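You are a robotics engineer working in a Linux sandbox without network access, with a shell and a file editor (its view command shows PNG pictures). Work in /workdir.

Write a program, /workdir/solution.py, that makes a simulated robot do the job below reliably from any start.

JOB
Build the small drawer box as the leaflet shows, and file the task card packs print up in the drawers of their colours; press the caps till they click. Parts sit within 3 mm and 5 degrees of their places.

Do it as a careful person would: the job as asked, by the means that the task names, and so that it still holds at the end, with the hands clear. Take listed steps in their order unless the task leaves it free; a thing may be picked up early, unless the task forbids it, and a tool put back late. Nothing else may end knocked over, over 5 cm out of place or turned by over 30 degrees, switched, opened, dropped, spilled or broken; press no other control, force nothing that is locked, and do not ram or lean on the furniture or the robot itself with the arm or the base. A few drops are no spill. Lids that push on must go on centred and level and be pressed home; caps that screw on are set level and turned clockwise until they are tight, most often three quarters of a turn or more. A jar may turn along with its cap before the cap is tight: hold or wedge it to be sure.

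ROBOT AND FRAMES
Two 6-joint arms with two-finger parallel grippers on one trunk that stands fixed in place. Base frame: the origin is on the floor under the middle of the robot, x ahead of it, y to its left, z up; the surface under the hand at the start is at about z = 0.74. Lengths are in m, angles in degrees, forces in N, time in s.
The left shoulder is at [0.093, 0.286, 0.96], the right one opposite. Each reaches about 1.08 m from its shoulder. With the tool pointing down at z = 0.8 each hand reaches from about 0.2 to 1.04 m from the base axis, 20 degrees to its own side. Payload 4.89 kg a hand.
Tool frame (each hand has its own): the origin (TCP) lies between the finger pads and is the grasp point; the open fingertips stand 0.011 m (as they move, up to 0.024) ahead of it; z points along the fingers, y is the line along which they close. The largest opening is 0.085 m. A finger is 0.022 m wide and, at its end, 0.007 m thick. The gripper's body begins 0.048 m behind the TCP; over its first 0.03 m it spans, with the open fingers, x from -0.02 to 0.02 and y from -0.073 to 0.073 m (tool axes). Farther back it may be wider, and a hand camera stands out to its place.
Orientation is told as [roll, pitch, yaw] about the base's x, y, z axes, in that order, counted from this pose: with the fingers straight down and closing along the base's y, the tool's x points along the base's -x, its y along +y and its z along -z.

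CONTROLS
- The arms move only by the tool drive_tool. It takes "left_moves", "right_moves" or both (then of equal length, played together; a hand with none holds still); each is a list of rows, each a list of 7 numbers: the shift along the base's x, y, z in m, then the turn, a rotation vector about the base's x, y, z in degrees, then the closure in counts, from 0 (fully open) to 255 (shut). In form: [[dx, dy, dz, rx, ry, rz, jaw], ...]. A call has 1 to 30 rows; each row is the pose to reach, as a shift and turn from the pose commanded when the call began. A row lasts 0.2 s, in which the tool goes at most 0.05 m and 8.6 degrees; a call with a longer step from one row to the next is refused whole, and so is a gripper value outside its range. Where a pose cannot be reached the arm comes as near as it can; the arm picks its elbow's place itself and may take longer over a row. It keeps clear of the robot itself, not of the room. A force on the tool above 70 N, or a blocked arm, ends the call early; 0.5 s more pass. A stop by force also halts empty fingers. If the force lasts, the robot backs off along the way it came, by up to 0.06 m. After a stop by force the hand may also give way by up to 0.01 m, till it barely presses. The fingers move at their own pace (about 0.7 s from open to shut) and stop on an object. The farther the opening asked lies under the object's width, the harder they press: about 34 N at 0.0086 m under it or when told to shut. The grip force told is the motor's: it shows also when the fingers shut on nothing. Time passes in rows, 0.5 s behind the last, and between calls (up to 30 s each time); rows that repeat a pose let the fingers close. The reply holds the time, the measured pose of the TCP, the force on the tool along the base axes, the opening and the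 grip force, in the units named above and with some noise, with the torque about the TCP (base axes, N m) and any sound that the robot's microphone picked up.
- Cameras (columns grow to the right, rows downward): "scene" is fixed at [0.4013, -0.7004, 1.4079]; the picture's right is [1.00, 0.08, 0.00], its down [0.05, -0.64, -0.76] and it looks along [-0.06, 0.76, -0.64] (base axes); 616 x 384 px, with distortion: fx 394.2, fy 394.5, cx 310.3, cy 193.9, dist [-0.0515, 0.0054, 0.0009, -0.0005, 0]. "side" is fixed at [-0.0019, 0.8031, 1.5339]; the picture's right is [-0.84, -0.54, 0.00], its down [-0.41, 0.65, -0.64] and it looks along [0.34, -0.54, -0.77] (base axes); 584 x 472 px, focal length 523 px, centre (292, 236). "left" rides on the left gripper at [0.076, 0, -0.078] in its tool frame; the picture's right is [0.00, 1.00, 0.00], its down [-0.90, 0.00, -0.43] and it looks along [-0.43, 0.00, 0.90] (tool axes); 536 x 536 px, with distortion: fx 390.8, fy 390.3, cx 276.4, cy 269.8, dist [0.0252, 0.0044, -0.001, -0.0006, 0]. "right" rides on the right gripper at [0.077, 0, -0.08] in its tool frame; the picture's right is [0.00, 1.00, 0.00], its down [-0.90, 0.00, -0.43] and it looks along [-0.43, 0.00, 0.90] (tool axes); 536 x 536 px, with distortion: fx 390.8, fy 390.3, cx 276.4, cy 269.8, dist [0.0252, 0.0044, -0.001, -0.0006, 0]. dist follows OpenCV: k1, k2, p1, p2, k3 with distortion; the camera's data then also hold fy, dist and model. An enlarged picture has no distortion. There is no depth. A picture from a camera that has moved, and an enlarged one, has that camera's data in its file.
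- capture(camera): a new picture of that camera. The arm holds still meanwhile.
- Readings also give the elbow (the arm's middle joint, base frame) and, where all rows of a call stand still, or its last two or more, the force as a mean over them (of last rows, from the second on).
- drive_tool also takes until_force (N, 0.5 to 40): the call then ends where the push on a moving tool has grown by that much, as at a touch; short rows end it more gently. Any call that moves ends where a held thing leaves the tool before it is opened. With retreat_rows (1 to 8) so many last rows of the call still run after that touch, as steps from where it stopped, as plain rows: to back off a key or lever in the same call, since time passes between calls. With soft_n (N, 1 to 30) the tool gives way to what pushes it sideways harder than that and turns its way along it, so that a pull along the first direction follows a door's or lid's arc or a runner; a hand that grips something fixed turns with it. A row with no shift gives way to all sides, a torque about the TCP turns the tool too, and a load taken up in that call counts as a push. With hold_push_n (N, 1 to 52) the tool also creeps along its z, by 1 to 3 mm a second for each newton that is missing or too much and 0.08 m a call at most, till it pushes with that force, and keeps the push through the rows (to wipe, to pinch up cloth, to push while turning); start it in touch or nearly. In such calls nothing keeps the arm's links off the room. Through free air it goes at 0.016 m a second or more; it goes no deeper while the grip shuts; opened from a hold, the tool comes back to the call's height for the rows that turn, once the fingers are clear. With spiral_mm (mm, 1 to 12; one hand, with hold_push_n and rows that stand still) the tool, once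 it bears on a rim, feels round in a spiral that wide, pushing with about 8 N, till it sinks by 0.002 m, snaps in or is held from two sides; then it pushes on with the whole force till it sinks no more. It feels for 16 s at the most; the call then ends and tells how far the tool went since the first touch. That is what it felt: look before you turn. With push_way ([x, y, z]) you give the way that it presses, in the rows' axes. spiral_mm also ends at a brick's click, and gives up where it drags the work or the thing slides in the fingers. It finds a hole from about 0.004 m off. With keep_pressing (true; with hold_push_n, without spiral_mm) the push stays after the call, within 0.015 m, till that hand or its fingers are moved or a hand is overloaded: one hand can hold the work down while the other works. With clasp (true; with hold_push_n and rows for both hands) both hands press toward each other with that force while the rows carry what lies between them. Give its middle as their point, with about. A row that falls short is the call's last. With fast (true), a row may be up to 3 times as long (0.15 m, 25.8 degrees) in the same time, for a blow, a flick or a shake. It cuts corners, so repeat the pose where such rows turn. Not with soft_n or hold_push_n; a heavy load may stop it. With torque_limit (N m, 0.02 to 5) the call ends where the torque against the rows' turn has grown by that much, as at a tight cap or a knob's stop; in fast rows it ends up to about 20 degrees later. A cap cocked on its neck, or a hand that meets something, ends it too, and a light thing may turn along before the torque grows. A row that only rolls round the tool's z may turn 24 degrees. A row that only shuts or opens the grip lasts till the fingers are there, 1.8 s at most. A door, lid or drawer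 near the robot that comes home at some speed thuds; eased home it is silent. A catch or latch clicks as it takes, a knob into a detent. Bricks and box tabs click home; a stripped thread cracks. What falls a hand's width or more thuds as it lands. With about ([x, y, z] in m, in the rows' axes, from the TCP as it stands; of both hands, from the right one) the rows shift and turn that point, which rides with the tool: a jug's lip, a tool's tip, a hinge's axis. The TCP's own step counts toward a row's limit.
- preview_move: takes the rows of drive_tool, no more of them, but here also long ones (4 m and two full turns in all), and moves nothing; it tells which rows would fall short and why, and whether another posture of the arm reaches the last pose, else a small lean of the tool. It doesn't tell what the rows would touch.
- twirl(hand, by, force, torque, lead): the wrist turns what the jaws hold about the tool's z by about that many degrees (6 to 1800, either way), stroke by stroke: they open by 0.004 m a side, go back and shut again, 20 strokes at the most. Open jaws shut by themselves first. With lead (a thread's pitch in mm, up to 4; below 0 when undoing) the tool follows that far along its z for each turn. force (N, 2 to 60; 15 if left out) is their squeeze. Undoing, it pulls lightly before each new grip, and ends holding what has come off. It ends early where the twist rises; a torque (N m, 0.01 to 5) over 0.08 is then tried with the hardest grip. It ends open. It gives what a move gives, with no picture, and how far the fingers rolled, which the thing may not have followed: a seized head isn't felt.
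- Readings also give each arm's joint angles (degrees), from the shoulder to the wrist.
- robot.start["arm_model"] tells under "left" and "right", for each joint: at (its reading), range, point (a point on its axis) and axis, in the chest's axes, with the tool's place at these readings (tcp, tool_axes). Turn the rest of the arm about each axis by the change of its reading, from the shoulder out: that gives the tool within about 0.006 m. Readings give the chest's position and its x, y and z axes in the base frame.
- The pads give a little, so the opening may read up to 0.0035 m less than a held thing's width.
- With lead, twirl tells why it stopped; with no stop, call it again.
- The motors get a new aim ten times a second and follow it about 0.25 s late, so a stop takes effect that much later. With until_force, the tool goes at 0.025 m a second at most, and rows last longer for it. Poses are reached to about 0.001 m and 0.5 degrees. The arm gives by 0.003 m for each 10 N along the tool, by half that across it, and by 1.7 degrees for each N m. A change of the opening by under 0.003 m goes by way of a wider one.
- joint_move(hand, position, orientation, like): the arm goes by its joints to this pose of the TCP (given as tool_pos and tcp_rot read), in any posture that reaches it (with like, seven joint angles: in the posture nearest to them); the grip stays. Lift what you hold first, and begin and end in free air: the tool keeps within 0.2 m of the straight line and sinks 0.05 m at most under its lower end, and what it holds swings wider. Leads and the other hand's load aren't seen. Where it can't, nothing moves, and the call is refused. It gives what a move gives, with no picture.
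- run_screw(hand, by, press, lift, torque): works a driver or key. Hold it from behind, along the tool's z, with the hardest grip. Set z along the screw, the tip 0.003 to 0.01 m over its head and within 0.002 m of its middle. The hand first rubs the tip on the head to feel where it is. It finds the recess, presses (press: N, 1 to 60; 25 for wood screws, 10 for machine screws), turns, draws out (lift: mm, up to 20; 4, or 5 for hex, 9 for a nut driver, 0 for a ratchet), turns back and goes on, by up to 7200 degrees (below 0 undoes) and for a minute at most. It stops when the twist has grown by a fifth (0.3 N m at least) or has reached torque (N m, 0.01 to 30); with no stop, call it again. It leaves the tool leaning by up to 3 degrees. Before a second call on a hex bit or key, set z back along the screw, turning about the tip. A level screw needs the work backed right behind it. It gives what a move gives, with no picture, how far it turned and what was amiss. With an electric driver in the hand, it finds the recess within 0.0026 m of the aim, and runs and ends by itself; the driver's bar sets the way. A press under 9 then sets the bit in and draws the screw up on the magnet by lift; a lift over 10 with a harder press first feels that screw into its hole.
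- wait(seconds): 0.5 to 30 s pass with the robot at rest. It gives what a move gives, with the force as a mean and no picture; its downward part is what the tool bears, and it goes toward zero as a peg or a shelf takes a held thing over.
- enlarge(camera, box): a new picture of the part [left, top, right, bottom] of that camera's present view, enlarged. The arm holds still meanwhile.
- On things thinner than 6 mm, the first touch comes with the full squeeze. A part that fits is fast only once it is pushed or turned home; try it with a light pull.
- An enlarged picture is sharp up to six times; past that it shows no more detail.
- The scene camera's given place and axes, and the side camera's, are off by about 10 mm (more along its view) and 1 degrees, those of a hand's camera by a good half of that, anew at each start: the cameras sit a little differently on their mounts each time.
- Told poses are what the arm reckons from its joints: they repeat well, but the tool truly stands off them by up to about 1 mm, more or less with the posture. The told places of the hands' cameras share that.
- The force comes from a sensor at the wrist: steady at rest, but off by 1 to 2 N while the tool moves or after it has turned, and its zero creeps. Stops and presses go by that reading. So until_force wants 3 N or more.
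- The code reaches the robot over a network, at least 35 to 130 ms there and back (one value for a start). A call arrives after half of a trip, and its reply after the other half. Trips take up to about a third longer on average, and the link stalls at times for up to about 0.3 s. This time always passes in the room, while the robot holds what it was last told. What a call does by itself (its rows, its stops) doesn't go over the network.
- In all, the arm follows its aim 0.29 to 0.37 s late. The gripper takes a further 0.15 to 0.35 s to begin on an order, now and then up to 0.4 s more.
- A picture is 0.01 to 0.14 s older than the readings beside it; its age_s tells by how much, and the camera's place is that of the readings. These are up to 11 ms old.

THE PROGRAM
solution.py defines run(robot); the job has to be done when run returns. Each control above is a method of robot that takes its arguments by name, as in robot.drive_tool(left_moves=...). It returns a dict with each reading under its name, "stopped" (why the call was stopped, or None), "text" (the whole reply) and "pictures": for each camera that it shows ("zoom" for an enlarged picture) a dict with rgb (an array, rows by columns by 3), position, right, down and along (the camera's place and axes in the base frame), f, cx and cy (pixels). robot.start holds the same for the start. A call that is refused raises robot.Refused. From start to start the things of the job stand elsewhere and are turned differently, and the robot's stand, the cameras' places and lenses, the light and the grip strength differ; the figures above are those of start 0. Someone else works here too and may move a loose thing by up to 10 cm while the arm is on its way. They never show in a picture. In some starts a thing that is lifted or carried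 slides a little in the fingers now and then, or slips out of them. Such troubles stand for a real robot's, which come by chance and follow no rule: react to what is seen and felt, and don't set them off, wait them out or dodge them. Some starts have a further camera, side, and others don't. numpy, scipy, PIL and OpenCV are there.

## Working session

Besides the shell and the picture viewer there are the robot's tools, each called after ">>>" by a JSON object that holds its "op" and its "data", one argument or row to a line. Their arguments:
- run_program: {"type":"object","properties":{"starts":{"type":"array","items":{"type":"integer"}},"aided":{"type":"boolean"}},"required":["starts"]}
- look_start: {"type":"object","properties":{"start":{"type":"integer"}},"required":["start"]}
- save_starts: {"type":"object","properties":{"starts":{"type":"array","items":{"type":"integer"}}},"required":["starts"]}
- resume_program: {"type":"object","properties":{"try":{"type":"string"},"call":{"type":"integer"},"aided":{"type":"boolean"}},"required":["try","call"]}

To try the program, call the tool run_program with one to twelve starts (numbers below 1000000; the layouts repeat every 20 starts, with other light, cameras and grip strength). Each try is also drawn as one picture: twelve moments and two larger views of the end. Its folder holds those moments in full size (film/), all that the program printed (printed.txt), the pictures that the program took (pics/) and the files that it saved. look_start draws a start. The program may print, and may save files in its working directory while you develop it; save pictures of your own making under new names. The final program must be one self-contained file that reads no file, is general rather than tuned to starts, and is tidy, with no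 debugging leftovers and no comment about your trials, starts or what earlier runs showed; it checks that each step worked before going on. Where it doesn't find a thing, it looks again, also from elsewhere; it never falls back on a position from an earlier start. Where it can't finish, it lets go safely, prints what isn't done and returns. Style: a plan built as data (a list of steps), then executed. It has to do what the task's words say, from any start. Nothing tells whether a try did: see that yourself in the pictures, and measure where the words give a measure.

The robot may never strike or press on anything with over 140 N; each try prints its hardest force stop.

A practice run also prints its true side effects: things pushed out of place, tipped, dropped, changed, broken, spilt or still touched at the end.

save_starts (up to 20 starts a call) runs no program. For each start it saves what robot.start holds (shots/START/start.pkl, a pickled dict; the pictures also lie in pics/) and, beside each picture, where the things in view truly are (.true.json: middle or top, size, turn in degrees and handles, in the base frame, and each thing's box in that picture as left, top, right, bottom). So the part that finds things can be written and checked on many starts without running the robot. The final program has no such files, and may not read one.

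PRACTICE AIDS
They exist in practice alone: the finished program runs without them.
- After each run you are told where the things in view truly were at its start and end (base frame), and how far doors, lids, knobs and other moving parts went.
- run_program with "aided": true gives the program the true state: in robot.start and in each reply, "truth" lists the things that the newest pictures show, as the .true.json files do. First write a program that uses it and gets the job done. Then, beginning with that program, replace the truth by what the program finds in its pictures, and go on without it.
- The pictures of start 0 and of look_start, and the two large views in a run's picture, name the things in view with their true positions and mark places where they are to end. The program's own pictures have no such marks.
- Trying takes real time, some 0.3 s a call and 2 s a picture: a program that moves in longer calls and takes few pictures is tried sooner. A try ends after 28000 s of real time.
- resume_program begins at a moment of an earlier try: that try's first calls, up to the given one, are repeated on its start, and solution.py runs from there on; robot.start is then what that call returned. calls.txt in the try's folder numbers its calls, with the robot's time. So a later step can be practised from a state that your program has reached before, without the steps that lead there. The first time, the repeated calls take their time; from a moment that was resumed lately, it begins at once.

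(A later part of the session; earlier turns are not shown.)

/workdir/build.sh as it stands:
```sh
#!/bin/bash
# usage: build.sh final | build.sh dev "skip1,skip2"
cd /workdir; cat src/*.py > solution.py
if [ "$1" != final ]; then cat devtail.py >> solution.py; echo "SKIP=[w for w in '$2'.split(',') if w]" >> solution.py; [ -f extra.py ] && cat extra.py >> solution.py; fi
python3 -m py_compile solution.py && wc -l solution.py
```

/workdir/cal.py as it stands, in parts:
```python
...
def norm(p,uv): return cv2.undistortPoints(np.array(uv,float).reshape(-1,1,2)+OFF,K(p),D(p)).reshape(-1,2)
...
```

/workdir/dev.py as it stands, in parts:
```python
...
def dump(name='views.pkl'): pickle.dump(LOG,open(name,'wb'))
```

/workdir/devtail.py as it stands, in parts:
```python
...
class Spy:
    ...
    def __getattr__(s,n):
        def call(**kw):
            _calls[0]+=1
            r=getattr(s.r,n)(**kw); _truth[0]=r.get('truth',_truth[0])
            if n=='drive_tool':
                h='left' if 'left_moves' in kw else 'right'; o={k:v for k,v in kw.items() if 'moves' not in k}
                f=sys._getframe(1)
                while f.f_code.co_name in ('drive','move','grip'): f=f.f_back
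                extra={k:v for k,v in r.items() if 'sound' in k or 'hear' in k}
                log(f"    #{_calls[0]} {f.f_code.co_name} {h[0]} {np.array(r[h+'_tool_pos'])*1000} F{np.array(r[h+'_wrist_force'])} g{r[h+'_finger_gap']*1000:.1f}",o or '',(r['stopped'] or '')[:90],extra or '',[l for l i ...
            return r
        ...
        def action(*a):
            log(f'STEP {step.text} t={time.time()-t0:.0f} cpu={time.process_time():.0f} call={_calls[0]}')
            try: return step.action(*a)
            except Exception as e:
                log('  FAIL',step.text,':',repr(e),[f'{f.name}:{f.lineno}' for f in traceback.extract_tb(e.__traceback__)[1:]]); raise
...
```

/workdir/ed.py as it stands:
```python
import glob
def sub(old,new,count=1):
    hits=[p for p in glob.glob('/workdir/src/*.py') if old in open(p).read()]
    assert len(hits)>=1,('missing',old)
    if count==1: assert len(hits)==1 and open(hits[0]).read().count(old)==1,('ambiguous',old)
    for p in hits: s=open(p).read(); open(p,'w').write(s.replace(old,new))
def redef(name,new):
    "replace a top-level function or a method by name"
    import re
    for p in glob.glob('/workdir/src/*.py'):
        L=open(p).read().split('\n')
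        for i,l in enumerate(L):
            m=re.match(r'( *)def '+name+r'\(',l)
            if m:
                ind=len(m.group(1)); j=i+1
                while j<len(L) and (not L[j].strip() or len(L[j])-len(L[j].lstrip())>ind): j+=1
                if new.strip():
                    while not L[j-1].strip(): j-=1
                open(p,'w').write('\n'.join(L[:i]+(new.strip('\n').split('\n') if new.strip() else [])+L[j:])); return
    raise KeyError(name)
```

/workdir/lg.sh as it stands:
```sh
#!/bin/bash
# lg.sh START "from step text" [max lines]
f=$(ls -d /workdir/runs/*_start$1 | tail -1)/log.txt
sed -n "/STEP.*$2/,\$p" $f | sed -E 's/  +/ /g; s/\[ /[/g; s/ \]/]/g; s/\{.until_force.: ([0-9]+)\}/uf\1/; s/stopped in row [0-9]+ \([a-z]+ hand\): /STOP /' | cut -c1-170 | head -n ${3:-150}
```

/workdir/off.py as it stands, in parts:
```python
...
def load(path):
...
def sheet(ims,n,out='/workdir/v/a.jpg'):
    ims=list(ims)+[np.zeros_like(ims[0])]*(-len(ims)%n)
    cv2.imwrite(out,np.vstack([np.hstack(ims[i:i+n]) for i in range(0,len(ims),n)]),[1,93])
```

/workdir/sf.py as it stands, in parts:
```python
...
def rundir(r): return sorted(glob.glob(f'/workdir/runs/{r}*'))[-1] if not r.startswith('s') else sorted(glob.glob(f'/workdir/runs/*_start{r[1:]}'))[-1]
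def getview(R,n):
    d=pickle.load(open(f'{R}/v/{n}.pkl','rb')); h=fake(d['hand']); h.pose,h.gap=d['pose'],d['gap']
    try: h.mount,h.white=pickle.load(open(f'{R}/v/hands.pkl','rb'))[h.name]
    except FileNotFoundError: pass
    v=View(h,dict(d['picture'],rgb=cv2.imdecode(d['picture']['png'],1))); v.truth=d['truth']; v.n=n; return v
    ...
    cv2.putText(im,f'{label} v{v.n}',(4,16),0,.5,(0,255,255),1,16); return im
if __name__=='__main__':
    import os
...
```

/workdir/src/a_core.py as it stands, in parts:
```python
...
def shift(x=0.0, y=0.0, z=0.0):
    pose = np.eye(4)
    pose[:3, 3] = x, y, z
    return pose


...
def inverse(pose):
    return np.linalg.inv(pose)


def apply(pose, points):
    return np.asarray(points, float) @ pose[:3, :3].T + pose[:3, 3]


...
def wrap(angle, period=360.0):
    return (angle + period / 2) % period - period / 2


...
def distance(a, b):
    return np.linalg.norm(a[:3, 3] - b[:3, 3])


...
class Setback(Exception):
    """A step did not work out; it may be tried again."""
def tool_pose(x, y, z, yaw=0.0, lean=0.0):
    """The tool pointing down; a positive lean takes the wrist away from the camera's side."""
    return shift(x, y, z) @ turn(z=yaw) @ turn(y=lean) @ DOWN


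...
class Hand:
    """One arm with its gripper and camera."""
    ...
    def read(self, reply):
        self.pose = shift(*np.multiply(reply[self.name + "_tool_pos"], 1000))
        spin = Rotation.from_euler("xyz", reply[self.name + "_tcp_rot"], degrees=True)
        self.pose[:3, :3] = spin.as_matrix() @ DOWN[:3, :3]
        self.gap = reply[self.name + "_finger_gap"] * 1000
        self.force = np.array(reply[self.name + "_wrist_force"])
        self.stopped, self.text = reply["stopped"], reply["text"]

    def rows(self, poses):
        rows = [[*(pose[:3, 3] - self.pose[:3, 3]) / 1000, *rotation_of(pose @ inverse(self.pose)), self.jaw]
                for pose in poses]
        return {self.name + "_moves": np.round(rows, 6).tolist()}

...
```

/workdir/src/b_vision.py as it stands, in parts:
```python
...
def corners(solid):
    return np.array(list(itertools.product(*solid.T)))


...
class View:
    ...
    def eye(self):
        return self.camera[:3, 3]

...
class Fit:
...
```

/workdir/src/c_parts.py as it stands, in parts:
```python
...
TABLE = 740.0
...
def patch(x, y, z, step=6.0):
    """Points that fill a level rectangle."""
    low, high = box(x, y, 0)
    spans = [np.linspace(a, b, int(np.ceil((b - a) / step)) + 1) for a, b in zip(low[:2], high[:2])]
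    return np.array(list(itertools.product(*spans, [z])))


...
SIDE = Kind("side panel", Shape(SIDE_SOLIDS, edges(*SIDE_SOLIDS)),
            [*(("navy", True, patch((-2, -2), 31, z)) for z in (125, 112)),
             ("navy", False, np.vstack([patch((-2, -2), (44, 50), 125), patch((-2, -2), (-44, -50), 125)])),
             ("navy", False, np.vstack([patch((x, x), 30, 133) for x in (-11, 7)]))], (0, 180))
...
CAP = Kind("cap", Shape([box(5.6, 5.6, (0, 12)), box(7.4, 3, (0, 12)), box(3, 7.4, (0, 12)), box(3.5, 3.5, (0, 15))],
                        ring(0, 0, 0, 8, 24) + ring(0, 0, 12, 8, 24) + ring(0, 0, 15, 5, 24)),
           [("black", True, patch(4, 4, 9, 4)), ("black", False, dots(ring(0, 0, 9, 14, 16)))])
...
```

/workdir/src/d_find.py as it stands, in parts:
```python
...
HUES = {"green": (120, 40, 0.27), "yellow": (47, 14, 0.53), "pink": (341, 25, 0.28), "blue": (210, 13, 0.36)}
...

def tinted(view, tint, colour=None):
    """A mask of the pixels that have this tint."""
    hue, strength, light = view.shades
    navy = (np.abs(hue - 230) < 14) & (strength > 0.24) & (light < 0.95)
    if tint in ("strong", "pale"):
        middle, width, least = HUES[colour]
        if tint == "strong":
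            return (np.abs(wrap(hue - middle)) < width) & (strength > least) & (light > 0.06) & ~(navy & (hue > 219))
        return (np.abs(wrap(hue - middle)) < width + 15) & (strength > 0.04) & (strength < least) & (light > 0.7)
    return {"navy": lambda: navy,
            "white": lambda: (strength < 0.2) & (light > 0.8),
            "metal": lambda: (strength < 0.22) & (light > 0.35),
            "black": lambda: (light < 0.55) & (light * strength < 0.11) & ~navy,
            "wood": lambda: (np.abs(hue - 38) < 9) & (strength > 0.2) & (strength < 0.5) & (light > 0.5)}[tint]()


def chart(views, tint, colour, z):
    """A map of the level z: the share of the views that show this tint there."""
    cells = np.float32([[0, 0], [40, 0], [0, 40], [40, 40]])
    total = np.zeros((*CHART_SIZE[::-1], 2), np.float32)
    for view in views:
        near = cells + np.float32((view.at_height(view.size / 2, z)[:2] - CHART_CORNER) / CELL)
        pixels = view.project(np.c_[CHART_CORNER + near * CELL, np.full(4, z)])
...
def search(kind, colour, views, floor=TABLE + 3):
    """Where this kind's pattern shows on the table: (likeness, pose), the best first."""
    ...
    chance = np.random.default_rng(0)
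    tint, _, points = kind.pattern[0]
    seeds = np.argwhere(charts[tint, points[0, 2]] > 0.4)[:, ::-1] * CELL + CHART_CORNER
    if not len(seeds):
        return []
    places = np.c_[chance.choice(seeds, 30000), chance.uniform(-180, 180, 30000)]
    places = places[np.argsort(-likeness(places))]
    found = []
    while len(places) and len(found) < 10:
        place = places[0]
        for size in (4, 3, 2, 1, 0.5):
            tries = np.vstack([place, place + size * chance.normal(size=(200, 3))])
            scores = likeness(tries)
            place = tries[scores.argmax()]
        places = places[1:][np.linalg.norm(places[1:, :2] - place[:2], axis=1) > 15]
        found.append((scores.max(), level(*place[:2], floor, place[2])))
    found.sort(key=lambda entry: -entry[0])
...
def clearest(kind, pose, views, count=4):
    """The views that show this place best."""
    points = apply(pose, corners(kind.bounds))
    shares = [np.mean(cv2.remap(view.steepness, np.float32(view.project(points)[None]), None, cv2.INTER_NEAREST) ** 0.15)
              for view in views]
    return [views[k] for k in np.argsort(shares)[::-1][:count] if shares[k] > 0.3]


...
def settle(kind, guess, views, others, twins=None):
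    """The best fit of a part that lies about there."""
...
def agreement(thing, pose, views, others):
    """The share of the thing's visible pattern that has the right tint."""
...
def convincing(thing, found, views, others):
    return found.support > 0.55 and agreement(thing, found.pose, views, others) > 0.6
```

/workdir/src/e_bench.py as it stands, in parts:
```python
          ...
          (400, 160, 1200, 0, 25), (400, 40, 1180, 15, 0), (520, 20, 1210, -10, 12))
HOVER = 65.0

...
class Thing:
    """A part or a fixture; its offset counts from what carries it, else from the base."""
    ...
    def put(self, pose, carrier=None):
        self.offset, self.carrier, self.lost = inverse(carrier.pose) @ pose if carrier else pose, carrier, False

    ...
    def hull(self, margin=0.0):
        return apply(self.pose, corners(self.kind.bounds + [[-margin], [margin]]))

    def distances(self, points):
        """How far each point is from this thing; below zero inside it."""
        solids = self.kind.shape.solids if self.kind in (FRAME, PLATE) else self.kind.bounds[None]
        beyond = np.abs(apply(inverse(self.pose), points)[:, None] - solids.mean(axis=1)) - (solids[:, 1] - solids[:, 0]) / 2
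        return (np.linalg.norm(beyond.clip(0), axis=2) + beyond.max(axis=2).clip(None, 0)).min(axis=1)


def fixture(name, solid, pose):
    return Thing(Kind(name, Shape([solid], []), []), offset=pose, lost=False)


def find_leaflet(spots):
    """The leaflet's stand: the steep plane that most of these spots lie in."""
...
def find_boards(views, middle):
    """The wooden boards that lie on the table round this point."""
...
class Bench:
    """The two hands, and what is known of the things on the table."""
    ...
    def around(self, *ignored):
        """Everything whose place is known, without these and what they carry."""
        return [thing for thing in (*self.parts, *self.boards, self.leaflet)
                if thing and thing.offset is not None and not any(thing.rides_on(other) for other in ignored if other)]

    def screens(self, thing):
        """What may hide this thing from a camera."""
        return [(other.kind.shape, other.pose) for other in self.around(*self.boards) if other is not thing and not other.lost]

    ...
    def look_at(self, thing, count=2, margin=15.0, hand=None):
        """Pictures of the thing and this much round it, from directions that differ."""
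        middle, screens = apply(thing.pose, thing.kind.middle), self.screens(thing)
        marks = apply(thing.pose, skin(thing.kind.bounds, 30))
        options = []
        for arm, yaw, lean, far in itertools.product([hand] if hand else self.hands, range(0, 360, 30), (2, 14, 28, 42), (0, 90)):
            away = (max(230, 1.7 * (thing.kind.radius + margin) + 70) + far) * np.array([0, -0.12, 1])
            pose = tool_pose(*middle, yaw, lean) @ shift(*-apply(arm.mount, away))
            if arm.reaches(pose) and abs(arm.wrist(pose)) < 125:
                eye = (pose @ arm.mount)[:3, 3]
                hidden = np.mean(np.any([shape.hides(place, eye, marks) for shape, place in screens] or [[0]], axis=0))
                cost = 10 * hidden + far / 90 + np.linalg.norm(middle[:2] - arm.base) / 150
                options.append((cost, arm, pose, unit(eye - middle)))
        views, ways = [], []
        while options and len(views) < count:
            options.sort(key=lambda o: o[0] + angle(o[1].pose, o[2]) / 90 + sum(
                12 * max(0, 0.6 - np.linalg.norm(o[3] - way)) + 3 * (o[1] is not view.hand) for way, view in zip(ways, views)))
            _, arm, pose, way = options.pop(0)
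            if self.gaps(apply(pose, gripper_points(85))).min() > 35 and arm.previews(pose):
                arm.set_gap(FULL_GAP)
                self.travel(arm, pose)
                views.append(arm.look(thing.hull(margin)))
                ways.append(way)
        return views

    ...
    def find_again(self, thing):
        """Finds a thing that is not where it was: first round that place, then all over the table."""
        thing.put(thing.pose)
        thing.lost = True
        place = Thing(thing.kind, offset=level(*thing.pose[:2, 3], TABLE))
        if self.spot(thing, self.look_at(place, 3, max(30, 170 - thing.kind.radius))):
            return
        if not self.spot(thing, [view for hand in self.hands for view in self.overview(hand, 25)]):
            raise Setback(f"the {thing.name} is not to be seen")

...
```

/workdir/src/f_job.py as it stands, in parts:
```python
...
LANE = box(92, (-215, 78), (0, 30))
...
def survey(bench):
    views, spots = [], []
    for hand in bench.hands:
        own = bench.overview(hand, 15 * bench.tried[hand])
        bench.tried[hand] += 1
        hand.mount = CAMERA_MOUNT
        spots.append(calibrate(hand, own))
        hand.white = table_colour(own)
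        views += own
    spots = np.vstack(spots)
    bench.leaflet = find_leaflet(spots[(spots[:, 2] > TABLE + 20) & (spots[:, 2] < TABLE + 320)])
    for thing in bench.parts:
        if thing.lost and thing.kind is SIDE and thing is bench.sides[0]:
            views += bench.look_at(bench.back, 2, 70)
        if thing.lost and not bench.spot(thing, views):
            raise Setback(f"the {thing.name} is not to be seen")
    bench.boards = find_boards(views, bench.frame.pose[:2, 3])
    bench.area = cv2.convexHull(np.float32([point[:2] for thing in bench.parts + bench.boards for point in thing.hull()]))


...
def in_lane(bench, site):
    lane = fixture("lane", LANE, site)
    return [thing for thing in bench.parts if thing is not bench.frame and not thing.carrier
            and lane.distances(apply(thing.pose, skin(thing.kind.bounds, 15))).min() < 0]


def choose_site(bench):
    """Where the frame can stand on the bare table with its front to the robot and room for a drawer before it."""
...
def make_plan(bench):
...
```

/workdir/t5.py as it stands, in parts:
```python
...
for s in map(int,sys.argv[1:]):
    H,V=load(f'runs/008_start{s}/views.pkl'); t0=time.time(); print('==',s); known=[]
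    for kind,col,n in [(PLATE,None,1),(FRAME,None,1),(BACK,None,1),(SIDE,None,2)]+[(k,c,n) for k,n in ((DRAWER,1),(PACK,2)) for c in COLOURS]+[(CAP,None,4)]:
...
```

>>> {"op": "run_program", "data": {
  "starts": [0],
  "aided": true
}}

```text
start 0: the program ran to its end; ended at 135 s after 63 calls; force stops 0; side effects: sign chart was pushed out of place; sign chart is still touched; picture: runs/012_start0/film.png
truly, at the start (base frame, m): drawer box frame middle [0.466, 0.11, 0.818], turned -79.0 degrees; side panel middle [0.485, -0.024, 0.81], turned -90.0 degrees; side panel middle [0.485, -0.104, 0.81], turned -90.0 degrees; back panel middle [0.485, -0.062, 0.81], turned -90.0 degrees; green card drawer middle [0.459, 0.341, 0.76], turned -52.0 degrees; green task card pack middle [0.36, -0.317, 0.752], turned -93.0 degrees; green task card pack middle [0.317, -0.106, 0.755], turned -67.0 degrees; yellow card drawer middle [0.26, 0.545, 0.76], turned 12.0 degrees; yellow task card pack middle [0.275, -0.031, 0.755], turned -92.0 degrees; yellow task card pack middle [0.37, -0.259, 0.755], turned -88.0 degrees; pink card drawer middle [0.416, 0.48, 0.76], turned -90.0 degrees; pink task card pack middle [0.248, -0.242, 0.755], turned -159.0 degrees; pink task card pack middle [0.295, 0.045, 0.752], turned 127.0 degrees; blue card drawer middle [0.289, 0.359, 0.76], turned 86.0 degrees; blue task card pack middle [0.243, 0.19, 0.749], turned 143.0 degrees; blue task card pack middle [0.37, -0.183, 0.755], turned -88.0 degrees
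truly, at the end (base frame, m): drawer box frame middle [0.466, 0.11, 0.818], turned -79.0 degrees; side panel middle [0.485, -0.024, 0.81], turned -90.0 degrees; side panel middle [0.485, -0.104, 0.81], turned -90.0 degrees; back panel middle [0.485, -0.062, 0.81], turned -90.0 degrees; green card drawer middle [0.459, 0.341, 0.76], turned -52.0 degrees; green task card pack middle [0.36, -0.317, 0.752], turned -93.0 degrees; green task card pack middle [0.317, -0.106, 0.755], turned -67.0 degrees; yellow card drawer middle [0.26, 0.545, 0.76], turned 12.0 degrees; yellow task card pack middle [0.275, -0.031, 0.755], turned -92.0 degrees; yellow task card pack middle [0.37, -0.259, 0.755], turned -88.0 degrees; pink card drawer middle [0.416, 0.48, 0.76], turned -90.0 degrees; pink task card pack middle [0.295, 0.045, 0.752], turned 127.0 degrees; blue card drawer middle [0.289, 0.359, 0.76], turned 86.0 degrees; blue task card pack middle [0.243, 0.19, 0.749], turned 143.0 degrees; blue task card pack middle [0.37, -0.183, 0.755], turned -88.0 degrees; box top middle [0.522, -0.206, 0.76], turned -153.0 degrees
Traceback (most recent call last):
  File "solution.py", line 1419, in run
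    try: _run(Spy(robot))
         ~~~~^^^^^^^^^^^^
  File "solution.py", line 1357, in run
    step.action(bench, *step.arguments)
    ~~~~~~~~~~~^^^^^^^^^^^^^^^^^^^^^^^^
  File "solution.py", line 1412, in action
    try: return step.action(*a)
                ~~~~~~~~~~~^^^^
  File "solution.py", line 1103, in survey
    raise Setback(f"the {thing.name} is not to be seen")
<run_path>.Setback: the cap is not to be seen
```

```bash
cd /workdir; ./lg.sh 0 clear
```

```text
(no output)
```

```bash
cd /workdir; ./lg.sh 0 find 200 | tail -n 52
```

```text
 fit1 spot plate v[9, 10, 11, 8] s=0.98 n=1173 d=[0.9 0.7 3.2 -0. 0.4 0.2] at [522.1 -205.9 746.2]
 fit2 spot frame v[5, 13, 3, 6] s=0.85 n=3137 d=[-0.3 -0.1 -3.2 -0.3 -0. 2.] at [464.8 110.4 739.8]
 fit3 spot back v[11, 13, 12, 6] s=0.94 n=760 d=[0.4 -3.2 1.9 -1.3 0.1 0.2] at [485.1 -60.7 744.9]
 #32 route r [510. -67.2 1055.3] F[0.7 -0.4 -0.6] g85.3 
 #35 route r [602. -134.9 1014.4] F[2.7 0.6 0.7] g85.3 
 fit4 spot side v[14, 13, 12, 6] s=0.74 n=766 d=[-1. -1.2 1.2 -0.1 0. 1.4] at [485.2 -20.2 744.2]
 fit5 spot side v[14, 13, 12, 6] s=0.43 n=584 d=[0.2 1.2 1.3 0.1 0.4 1.4] at [485.2 -19.4 744.3]
 fit6 spot side v[14, 11, 13, 12] s=0.41 n=634 d=[-2.2 1.5 2.1 0.2 -0.2 -1.6] at [485.6 -101.1 745.1]
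 fit7 spot side v[14, 11, 13, 12] s=0.77 n=859 d=[2.5 -1.3 2.2 -0.1 0.1 -1.7] at [485.3 -100.8 745.2]
 fit8 spot drawer v[2, 1, 3, 5] s=0.78 n=1164 d=[-0.9 0.1 1.9 1.1 0.7 0.4] at [465.7 346. 744.9]
 fit9 spot drawer v[2, 1, 3, 5] s=0.84 n=1306 d=[0.8 -0.3 2.1 -1. -0.5 0.4] at [465.4 345.9 745.1]
 fit10 spot drawer v[0] s=0.85 n=333 d=[0.7 1.9 2. -0.5 0.8 1.3] at [258.1 553.7 745.]
 fit11 spot drawer v[0] s=0.90 n=387 d=[-0.6 -2.1 2.1 0.7 -1. 1.3] at [258.2 553.5 745.1]
 fit12 spot drawer v[0, 1, 3, 2] s=0.79 n=1067 d=[-1.3 -1.8 2.2 0.5 0.9 0.1] at [424.8 480. 745.2]
 fit13 spot drawer v[0, 1, 3, 2] s=0.87 n=1195 d=[1.1 1.4 2.2 -0.7 -0.5 0.1] at [424.4 480.2 745.2]
 fit14 spot drawer v[0, 4, 2, 1] s=0.84 n=1073 d=[-1.6 -1.3 1.8 -0.1 0.1 3.4] at [280.9 360.3 744.8]
 fit15 spot drawer v[0, 4, 2, 1] s=0.83 n=990 d=[1.7 1.1 1.7 0.2 -0.1 3.4] at [280.7 360.3 744.7]
 fit16 spot pack v[11, 9, 15, 7] s=0.90 n=797 d=[0.7 -1.2 3. -0.4 -0.6 0.6] at [317.1 -105.6 746.]
 fit17 spot pack v[7, 11, 8, 10] s=0.90 n=771 d=[-1.2 0.2 0.8 -0.3 8.2 -1.5] at [360.1 -315.8 743.8]
 fit18 spot pack v[7, 9, 11, 14] s=0.83 n=708 d=[0.9 1. 3.9 0.1 -0.4 -1.1] at [370.1 -259. 746.9]
 fit19 spot pack v[11, 4, 15, 14] s=0.83 n=647 d=[-1.3 -1.1 3.1 0.1 0.4 -2.2] at [275.1 -31.1 746.1]
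 fit20 spot pack v[7, 11, 15, 9] s=0.81 n=647 d=[0.6 0.6 2.9 1.1 -1. 1.] at [247.8 -242.4 745.9]
 fit21 spot pack v[4, 11, 15, 3] s=0.86 n=740 d=[-1.3 -0.5 0.5 -2.9 -3.8 0.5] at [295.6 44.6 743.5]
 fit22 spot pack v[11, 9, 14, 7] s=0.76 n=667 d=[1.1 1. 3.7 -0.1 -0.9 -1.4] at [370.1 -183.4 746.7]
 fit23 spot pack v[4, 0, 2] s=0.92 n=529 d=[0.5 1.1 -3.6 0.2 0.6 0.8] at [242.8 189.9 739.4]
 fit24 spot cap v[5, 4, 6, 13] s=0.84 n=206 d=[-0.3 -1.8 -2.4 -0.4 0.4 -0.] at [357.6 123.9 740.6]
 fit25 spot cap v[8] s=0.32 n=19 d=[-1.7 0.1 -1.2 0.1 -0. 0.] at [925.6 -539.9 741.8]
 fit26 spot cap v[8] s=0.31 n=14 d=[2.6 0.2 -1.7 -0. -0. 0.] at [715.8 -657.4 741.3]
 fit27 spot cap v[8] s=0.40 n=24 d=[-2. 0.1 -0.7 -0.1 -0.1 0.] at [767.7 -427.6 742.3]
 fit28 spot cap v[8] s=0.39 n=24 d=[-1.6 0.2 -0.6 0.1 -0.1 0.] at [831.1 -548.3 742.4]
 #38 route r [329.9 -619.7 1080.1] F[0.2 0.1 0.2] g85.3 
 #39 route l [367.1 131.6 874.3] F[-1.8 0.3 1.1] g85.3 
 #42 route l [362.3 214.3 836.6] F[-2.7 1.2 1.7] g85.3 
 fit29 spot cap v[16, 17] s=0.91 n=109 d=[0.1 -0.3 -0.6 0.2 -0.2 0.] at [357.4 123.6 740.]
 agree 0.83
 fit30 spot cap v[8] s=0.32 n=19 d=[-1.7 0.1 -1.2 0.1 -0. 0.] at [925.6 -539.9 741.8]
 fit31 spot cap v[8] s=0.31 n=14 d=[2.6 0.2 -1.7 -0. -0. 0.] at [715.8 -657.4 741.3]
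 fit32 spot cap v[8] s=0.40 n=24 d=[-2. 0.1 -0.7 -0.1 -0.1 0.] at [767.7 -427.6 742.3]
 fit33 spot cap v[8] s=0.39 n=24 d=[-1.6 0.2 -0.6 0.1 -0.1 0.] at [831.1 -548.3 742.4]
 fit34 spot cap v[1, 5] s=0.19 n=8 d=[-4.1 -0.5 0.4 -0. 0. 0.] at [942.6 448.4 743.4]
 #45 route l [329.8 619.9 1080.4] F[0. -0.5 -0.1] g85.3 
 #46 route r [771.2 -432.6 893.] F[0.1 0. -0.1] g85.3 
 #49 route r [762.5 -522.1 857.2] F[2.8 1.3 3.2] g85.3 
 fit35 spot cap v[18, 19] s=0.09 n=10 d=[-0.8 -2.2 -0.9 -0.1 -0. -0.] at [765.4 -428.2 741.4]
 #52 route r [825.6 -613.4 877.3] F[2.8 1.4 3.1] g85.3 
 #56 route r [826.7 -551.8 893.1] F[2.3 0.7 2.7] g85.3 
 fit36 spot cap v[20, 21] s=0.00 n=0 d=[0. 0. 0. -0. 0. 0.] at [831.1 -548.3 742.4]
 #59 route r [892. -562.7 893.] F[-51.7 14.8 15.] g79.9 
 #62 route r [883.5 -625.2 869.5] F[-18.7 5.2 33.3] g86.0 
 fit37 spot cap v[22, 23] s=0.00 n=0 d=[-0. 0. 0. 0. 0. 0.] at [925.6 -539.9 741.8]
 FAIL find the parts : Setback('the cap is not to be seen') ['survey:1103']
END t=200 cpu=31 pics=24
```

View /workdir/runs/012_start0/film.png

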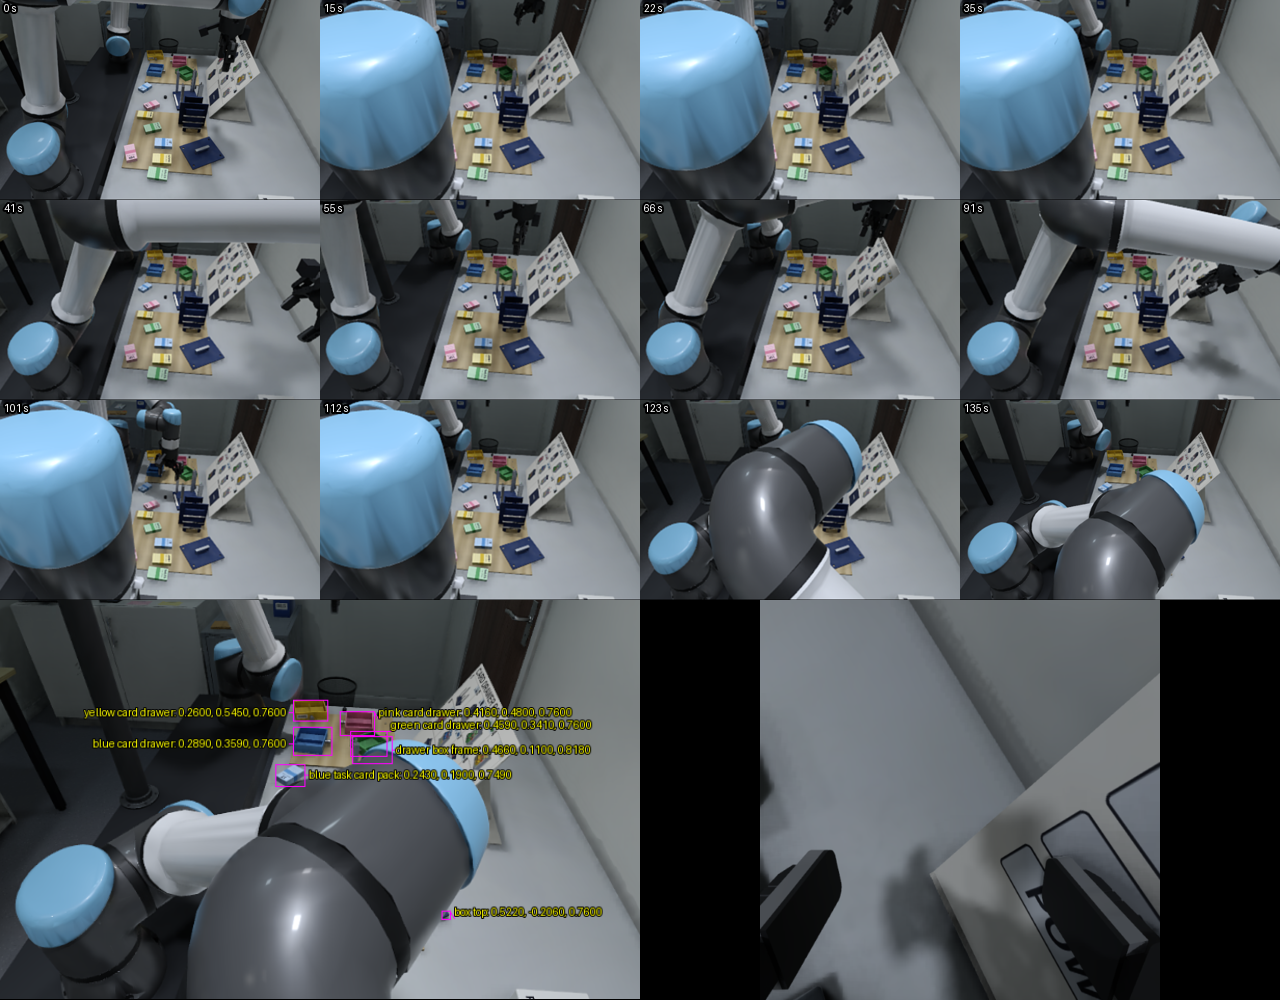

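```bash
cd /workdir; cat > m4.py <<'E'
__name__='x'; exec(open('sf.py').read())
R=rundir('012'); V=[getview(R,n) for n in range(16)]
c=chart(V,'black',None,752); w=chart(V,'wood',None,746)
print([(round(float(s),2),p[:2,3].round()) for s,p in search(CAP,None,V)])
cv2.imwrite('v/a.jpg',np.vstack([c.T,w.T])*255)
E
python3 m4.py
```

```text
[(0.73, array([359., 124.])), (0.68, array([ 927., -540.])), (0.66, array([ 769., -429.])), (0.66, array([ 716., -660.])), (0.66, array([ 831., -548.])), (0.63, array([514., 226.])), (0.63, array([ 769., -483.])), (0.61, array([942., 452.])), (0.61, array([ 680., -595.])), (0.57, array([942., 633.]))][ WARN:0@3.509] global loadsave.cpp:1063 imwrite_ Unsupported depth image for selected encoder is fallbacked to CV_8U.
```

View /workdir/v/a.jpg

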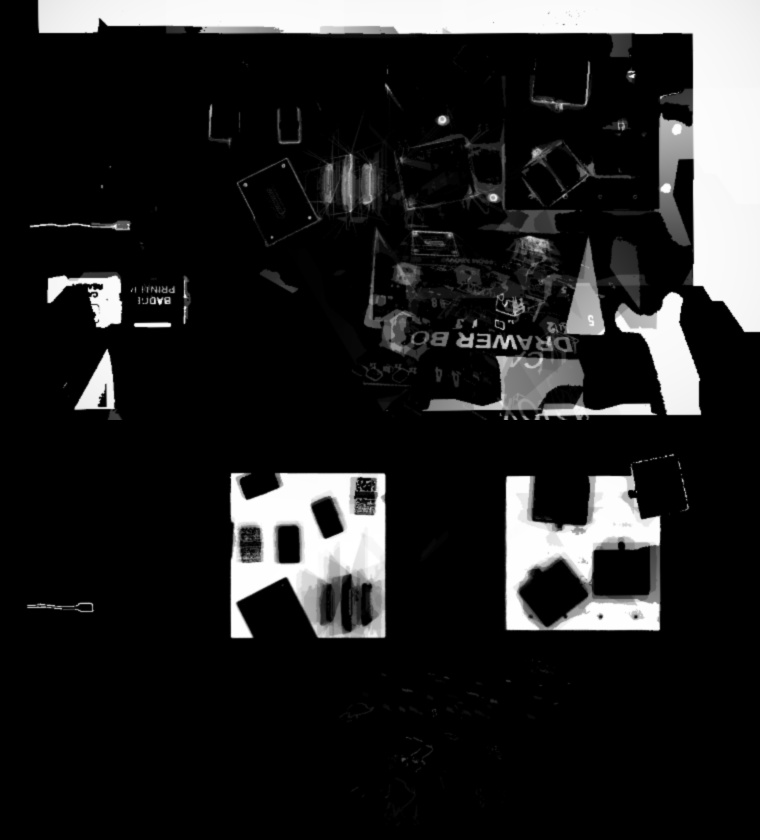

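```bash
cd /workdir; python3 - <<'E'
from ed import *
redef('tinted','''
def tinted(view, tint, colour=None):
    """A mask of the pixels that have this tint."""
    hue, strength, light = view.shades
    navy = (np.abs(hue - 230) < 14) & (strength > 0.24) & (light < 0.95)
    if tint == "navy":
        return navy
    if tint == "white":
        return (strength < 0.2) & (light > 0.6)
    if tint == "metal":
        return (strength < 0.22) & (light > 0.25)
    if tint == "wood":
        return (np.abs(hue - 38) < 9) & (strength > 0.2) & (strength < 0.5) & (light > 0.3)
    if tint == "black":
        span = int(36 * view.focal[0] / (view.eye[2] - TABLE))
        ground = cv2.morphologyEx(light, cv2.MORPH_CLOSE, np.ones((span, span), np.uint8))
        return (light < np.minimum(0.62, 0.66 * ground)) & (light * strength < 0.11) & ~navy
    middle, width, least = HUES[colour]
    if tint == "strong":
        return (np.abs(wrap(hue - middle)) < width) & (strength > least) & (light > 0.06) & ~(navy & (hue > 219))
    return (np.abs(wrap(hue - middle)) < width + 15) & (strength > 0.04) & (strength < least) & (light > 0.45)
''')
sub("len(found) < 10:","len(found) < (30 if kind is CAP else 12):")
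sub('''        for arm, yaw, lean, far in itertools.product([hand] if hand else self.hands, range(0, 360, 30), (2, 14, 28, 42), (0, 90)):
            away = (max(230, 1.7 * (thing.kind.radius + margin) + 70) + far) * np.array([0, -0.12, 1])
            pose = tool_pose(*middle, yaw, lean) @ shift(*-apply(arm.mount, away))
''','''        for arm, yaw, lean, far in itertools.product([hand] if hand else self.hands, range(0, 360, 30), (0, 12, 26, 40), (0, 70)):
            pose = tool_pose(*middle, yaw, lean) @ shift(*-arm.mount[:3, 3])
            back = (pose @ arm.mount)[:3, :3] @ [0, 0.12, -1]
            pose = shift(*back * (max(1.7 * (thing.kind.radius + margin) + 70, (SAFE - pose[2, 3]) / back[2]) + far)) @ pose
''')
sub("HOVER = 65.0","HOVER, SAFE = 65.0, 1040.0")
redef('spot','''
    def spot(self, things, views):
        """Looks for lost things of one sort in these views, and once more at each doubtful place."""
        def taken(pose):
            middle = apply(pose, [kind.middle])
            return any(other.distances(middle)[0] < 4 or np.linalg.norm(middle - apply(other.pose, other.kind.middle)) < 14
                       for other in self.around(*self.boards) if not other.lost)

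        def remoteness(pose):
            return min([distance(pose, other.pose) for other in self.parts if not other.lost], default=0) / 1500

        kind, colour = things[0].kind, things[0].colour
        candidates = [(likeness - remoteness(pose), pose) for likeness, pose in search(kind, colour, views)]
        candidates = sorted((entry for entry in candidates if entry[0] > 0.3 and not taken(entry[1])), key=lambda entry: -entry[0])
        fits = [(likeness, settle(kind, pose, views, self.screens(None))) for likeness, pose in candidates[:2 * len(things) + 1]]
        for likeness, found in sorted(fits, key=lambda entry: -entry[0] - entry[1].support):
            thing = next((thing for thing in things if thing.lost), None)
            if thing and likeness + found.support > 0.9 and not taken(found.pose):
                candidate = Thing(kind, colour, found.pose)
                if likeness < (0.72 if kind is CAP else 0.55) or found.support < 0.7:
                    nearer = self.look_at(candidate)
                    found = settle(kind, found.pose, nearer, self.screens(None))
                    if not convincing(candidate, found, nearer, self.screens(None)):
                        continue
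                thing.put(found.pose)
        return not any(thing.lost for thing in things)
''')
sub("self.spot(thing, ","self.spot([thing], ",2)
sub('''    for thing in bench.parts:
        if thing.lost and thing.kind is SIDE and thing is bench.sides[0]:
            views += bench.look_at(bench.back, 2, 70)
        if thing.lost and not bench.spot(thing, views):
            raise Setback(f"the {thing.name} is not to be seen")
''','''    for name, things in itertools.groupby([thing for thing in bench.parts if thing.lost], lambda thing: thing.name):
        if name == SIDE.name:
            views += bench.look_at(bench.back, 2, 70)
        if not bench.spot(list(things), views):
            raise Setback(f"a {name} is not to be seen")
''')
sub("return found.support > 0.55 and agreement(thing, found.pose, views, others) > 0.6","return found.support > 0.55 and (bool(thing.carrier) or agreement(thing, found.pose, views, others) > 0.5)")
E
python3 m4.py 2>/dev/null; ./build.sh dev "yellow,pink,blue"
```

```text
[(0.96, array([376., 592.])), (0.89, array([494., 570.])), (0.83, array([514., 226.])), (0.82, array([358., 124.])), (0.74, array([942., 454.])), (0.72, array([ 720., -571.])), (0.72, array([ 572., -510.])), (0.71, array([944., 418.])), (0.7, array([ 682., -613.])), (0.66, array([268., 502.])), (0.65, array([ 832., -548.])), (0.64, array([ 769., -431.])), (0.64, array([ 714., -656.])), (0.63, array([ 680., -598.])), (0.63, array([ 769., -483.])), (0.63, array([ 736., -570.])), (0.62, array([ 144., -560.])), (0.62, array([145., 553.])), (0.6, array([942., 629.])), (0.58, array([ 678., -638.])), (0.58, array([ 769., -458.])), (0.58, array([ 769., -562.])), (0.56, array([ 755., -537.])), (0.56, array([ 852., -560.])), (0.55, array([ 682., -575.])), (0.55, array([764.,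 190.])), (0.54, array([934., 217.]))]
1431 solution.py
```

>>> {"op": "run_program", "data": {
  "starts": [0],
  "aided": true
}}

```text
start 0: the program ran to its end; ended at 73 s after 36 calls; force stops 0; side effects: none; picture: runs/013_start0/film.png
truly, at the start (base frame, m): drawer box frame middle [0.466, 0.11, 0.818], turned -79.0 degrees; side panel middle [0.485, -0.024, 0.81], turned -90.0 degrees; side panel middle [0.485, -0.104, 0.81], turned -90.0 degrees; back panel middle [0.485, -0.062, 0.81], turned -90.0 degrees; green card drawer middle [0.459, 0.341, 0.76], turned -52.0 degrees; green task card pack middle [0.36, -0.317, 0.752], turned -93.0 degrees; green task card pack middle [0.317, -0.106, 0.755], turned -67.0 degrees; yellow card drawer middle [0.26, 0.545, 0.76], turned 12.0 degrees; yellow task card pack middle [0.275, -0.031, 0.755], turned -92.0 degrees; yellow task card pack middle [0.37, -0.259, 0.755], turned -88.0 degrees; pink card drawer middle [0.416, 0.48, 0.76], turned -90.0 degrees; pink task card pack middle [0.248, -0.242, 0.755], turned -159.0 degrees; pink task card pack middle [0.295, 0.045, 0.752], turned 127.0 degrees; blue card drawer middle [0.289, 0.359, 0.76], turned 86.0 degrees; blue task card pack middle [0.243, 0.19, 0.749], turned 143.0 degrees; blue task card pack middle [0.37, -0.183, 0.755], turned -88.0 degrees
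truly, at the end (base frame, m): drawer box frame middle [0.466, 0.11, 0.818], turned -79.0 degrees; side panel middle [0.485, -0.024, 0.81], turned -90.0 degrees; side panel middle [0.485, -0.104, 0.81], turned -90.0 degrees; back panel middle [0.485, -0.062, 0.81], turned -90.0 degrees; green card drawer middle [0.459, 0.341, 0.76], turned -52.0 degrees; green task card pack middle [0.36, -0.317, 0.752], turned -93.0 degrees; green task card pack middle [0.317, -0.106, 0.755], turned -67.0 degrees; yellow card drawer middle [0.26, 0.545, 0.76], turned 12.0 degrees; yellow task card pack middle [0.275, -0.031, 0.755], turned -92.0 degrees; yellow task card pack middle [0.37, -0.259, 0.755], turned -88.0 degrees; pink card drawer middle [0.416, 0.48, 0.76], turned -90.0 degrees; pink task card pack middle [0.248, -0.242, 0.755], turned -159.0 degrees; pink task card pack middle [0.295, 0.045, 0.752], turned 127.0 degrees; blue card drawer middle [0.289, 0.359, 0.76], turned 86.0 degrees; blue task card pack middle [0.243, 0.19, 0.749], turned 143.0 degrees; blue task card pack middle [0.37, -0.183, 0.755], turned -88.0 degrees
h, *step.arguments)
    ~~~~~~~~~~~^^^^^^^^^^^^^^^^^^^^^^^^
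  File "solution.py", line 1421, in action
    try: return step.action(*a)
                ~~~~~~~~~~~^^^^
  File "solution.py", line 1188, in clear_site
    carry(bench, thing, free_places(bench, thing))
    ~~~~~^^^^^^^^^^^^^^^^^^^^^^^^^^^^^^^^^^^^^^^^^
  File "solution.py", line 1181, in carry
    lay_down(bench, *bench.fetch(thing, goals))
                     ~~~~~~~~~~~^^^^^^^^^^^^^^
  File "solution.py", line 1035, in fetch
    raise Setback(f"no hand gets at the {thing.name}")
<run_path>.Setback: no hand gets at the pink pack
```

```bash
cd /workdir; ./lg.sh 0 clear
```

```text
STEP clear a place for the box t=122 cpu=28 call=36
 FAIL clear a place for the box : Setback('no hand gets at the pink pack') ['clear_site:1188', 'carry:1181', 'fetch:1035']
END t=123 cpu=29 pics=16
```

```bash
cd /workdir; mkdir -p st; cat > mkstate.py <<'E'
exec(open('off.py').read())
class R: start=pickle.load(open('shots/0/start.pkl','rb'))
for s in map(int,sys.argv[1:]):
    H,V=load(f'runs/008_start{s}/views.pkl'); b=Bench(R); sp=V[0].d['spots']
    b.leaflet=find_leaflet(sp[(sp[:,2]>760)&(sp[:,2]<1060)])
    b.look_at=lambda t,*a,**k: clearest(t.kind,t.pose,V)
    for name,things in itertools.groupby(b.parts,lambda t:t.name):
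        things=list(things)
        if not b.spot(things,V):
            print(s,'missing',name)
            if name=='side panel': things[1].put(shift(0,-80*np.sign(things[0].pose[1,3]-b.back.pose[1,3]),0)@things[0].pose)
    b.boards=find_boards(V,b.frame.pose[:2,3])
    pickle.dump(dict(parts=[t.pose for t in b.parts],fix=[(t.name,t.kind.bounds,t.pose) for t in [b.leaflet]+b.boards]),open(f'st/{s}.pkl','wb'))
E
python3 mkstate.py 0 1 2 3 4 & python3 mkstate.py 5 6 7 8 9; wait
cat > mock.py <<'E'
exec(open('off.py').read())
import traceback
class R:
    class Refused(Exception): pass
    def __init__(s): s.start=pickle.load(open('shots/0/start.pkl','rb')); s.st=dict(s.start); s.rows=0
    def preview_move(s,**k): return {'text':''}
    def drive_tool(s,**k):
        n='left' if 'left_moves' in k else 'right'; rows=np.array(k[n+'_moves']); r=rows[-1]; s.rows+=len(rows)
        assert np.linalg.norm(np.diff(np.vstack([[0,0,0],rows[:,:3]]),axis=0),axis=1).max()<=0.05
        Rs=Rotation.from_rotvec(np.vstack([[0,0,0],rows[:,3:6]]),degrees=True); assert np.degrees((Rs[1:]*Rs[:-1].inv()).magnitude()).max()<=8.6
        s.st[n+'_tool_pos']=np.array(s.st[n+'_tool_pos'])+r[:3]
        s.st[n+'_tcp_rot']=(Rs[-1]*Rotation.from_euler('xyz',s.st[n+'_tcp_rot'],degrees=True)).as_euler('xyz',degrees=True)
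        g=np.interp(r[6],[0,60,130,200,255],[85.3,65.2,42.3,18.4,0])
        if r[6]==255:
            g=s.st[n+'_finger_gap']*1000; f=sys._getframe(1)
            while f and not isinstance(f.f_locals.get('grip'),Grip): f=f.f_back
            if f: g=f.f_locals['grip'].width-1
        s.st[n+'_finger_gap']=g/1000; return s.st
def state(s):
    r=R(); b=Bench(r); d=pickle.load(open(f'st/{s}.pkl','rb'))
    for t,p in zip(b.parts,d['parts']): t.put(p)
    fx=[fixture(*f) for f in d['fix']]; b.leaflet,b.boards=fx[0],fx[1:]
    b.area=cv2.convexHull(np.float32([p[:2] for t in b.parts+b.boards for p in t.hull()])); return r,b
Hand.look=lambda s,p=None: types.SimpleNamespace(hand=s)
Bench.confirm=lambda *a,**k: True
Bench.check_load=lambda *a,**k: True
fit=lambda shape,guess,*a,**k: Fit(guess,1.0)
def plan_view(b,S=.4):
    im=np.full((int(760*S),int(1320*S),3),200,'u1'); P=lambda p: np.int32(np.c_[700-p[:,1],920-p[:,0]]*S)
    col={'green':(0,160,0),'yellow':(0,210,240),'pink':(160,100,240),'blue':(230,140,40),None:(70,20,20)}
    for t in b.boards: cv2.fillConvexPoly(im,cv2.convexHull(P(t.hull())),(140,180,210))
    L=apply(b.leaflet.pose,patch(b.leaflet.kind.bounds[:,0],b.leaflet.kind.bounds[:,1],0,5)); cv2.fillConvexPoly(im,cv2.convexHull(P(L[L[:,2]>740])),(255,255,255))
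    cv2.polylines(im,[P(b.area[:,0])],True,(90,90,90))
    for t in b.parts: cv2.fillConvexPoly(im,cv2.convexHull(P(t.hull())),col[t.colour])
    if b.site is not None: cv2.polylines(im,[cv2.convexHull(P(apply(b.site,corners(LANE))))],True,(0,0,255))
    return im
if __name__=='__main__':
    ims=[]
    for s in map(int,sys.argv[1:]):
        r,b=state(s); t0=time.time(); out=''
        try: b.site=choose_site(b); out=[t.name for t in in_lane(b,b.site)]
        except Setback as e: print(e)
        ims.append(plan_view(b))
        for st in make_plan(b)[1:]:
            try: st.action(b,*st.arguments)
            except Setback as e: print(s,'FAIL',st.text,e); break
        print(s,out,'rows',r.rows,'cpu',round(time.time()-t0))
    sheet(ims,3)
E
python3 mock.py 0 1 2 3 4 5 6 7 8 9 2>&1 | tail -n 40
```

```text
5 missing frame
5 missing yellow pack
5 missing blue pack
2 missing green pack
2 missing pink pack
2 missing blue pack
4 missing yellow pack
Traceback (most recent call last):
  File "/workdir/mock.py", line 45, in <module>
    try: st.action(b,*st.arguments)
         ~~~~~~~~~^^^^^^^^^^^^^^^^^
  File "/workdir/src/f_job.py", line 213, in slide_drawer
    hand = bench.choose(drawer, [drawer.pose], KNOB_GRIPS)[0]
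           ~~~~~~~~~~~~~~~~~~~~~~~~~~~~~~~~~~~~~~~~~~~~~~~^^^
TypeError: 'NoneType' object is not subscriptableTraceback (most recent call last):
  File "/workdir/mkstate.py", line 12, in <module>
    b.boards=find_boards(V,b.frame.pose[:2,3])
                           ~~~~~~~~~~~~^^^^^^
TypeError: 'NoneType' object is not subscriptable
```

View /workdir/v/a.jpg

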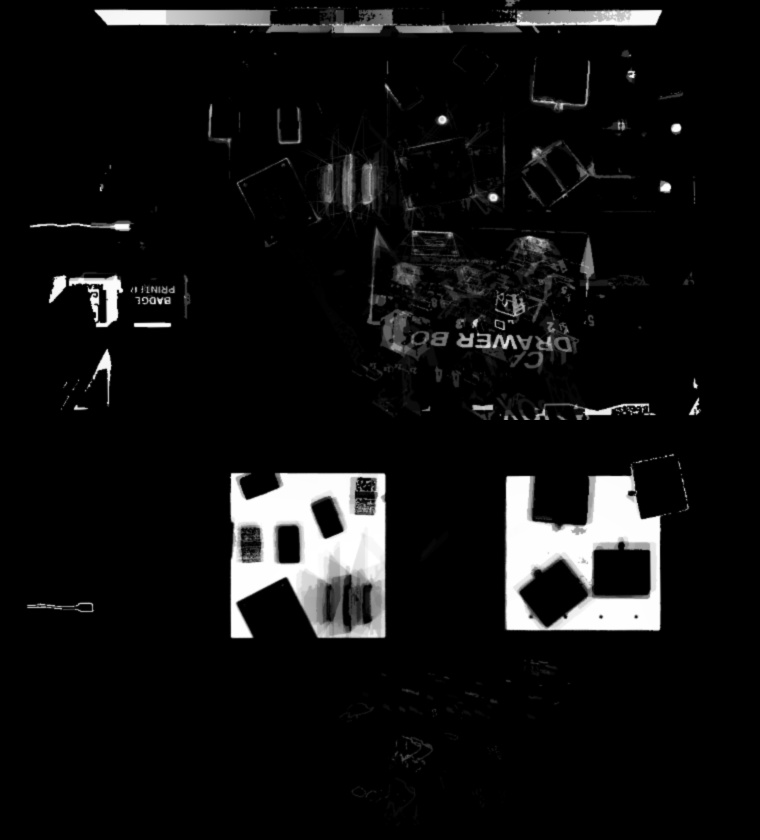

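```bash
cd /workdir; cat > m5.py <<'E'
exec(open('off.py').read())
ims=[]
for s in range(10):
    H,V=load(f'runs/008_start{s}/views.pkl'); sp=V[0].d['spots']; sp=sp[(sp[:,2]>760)&(sp[:,2]<1060)]
    L=find_leaflet(sp); rk=[t for t in V[0].truth if 'back' in t['name']][0]['centre']
    print(s,len(sp),(np.abs(apply(inverse(L.pose),sp)[:,2])<4).sum(),L.pose[:3,3],L.pose[:3,2],L.kind.bounds[:,:2].T.ravel().round(),rk)
    if s in (0,3,5,8): ims+=[cv2.resize(V[k].rgb.astype('u1')[:,:,::-1],(380,380)) for k in (3,11)]
sheet(ims,4)
E
python3 m5.py
```

```text
0 263 71 [ 684.26 -423.48  814.64] [-0.79 -0.1   0.61] [ -59.  169. -400.   74.] [0.485, -0.062, 0.81]
1 136 47 [627.63 -84.03 818.23] [-0.87  0.    0.5 ] [-269.  190. -400.  212.] [0.485, -0.212, 0.81]
2 344 163 [ 449.87 -233.17  764.11] [ 0.03 -0.15  0.99] [-275.  120. -400.   75.] [0.485, -0.112, 0.81]
3 166 40 [ 784.54 -357.96  814.78] [-0.86 -0.06  0.51] [ -45.  116. -400.   72.] [0.585, -0.012, 0.81]
4 285 65 [ 683.21 -413.41  814.89] [0.22 0.58 0.79] [ -74.  345. -400.   73.] [0.485, -0.012, 0.81]
5 245 67 [ 342.36 -286.39  764.38] [0.26 0.72 0.65] [-179.   57. -400.   73.] [0.53, -0.109, 0.81]
6 239 72 [ 423.44 -244.86  765.54] [0.22 0.52 0.82] [ -57.  167. -400.   73.] [0.535, -0.062, 0.81]
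7 313 95 [ 686.1  -419.97  814.7 ] [-0.88 -0.07  0.48] [ -57.  181. -400.   73.] [0.485, -0.062, 0.81]
8 177 46 [812.   211.7  858.43] [-0.87  0.07  0.5 ] [-171.  134. -400.  119.] [0.635, -0.012, 0.81]
9 274 65 [ 376.54 -321.76  764.43] [-0.2  -0.81  0.55] [ -59.  195. -400.  143.] [0.585, -0.162, 0.81]
```

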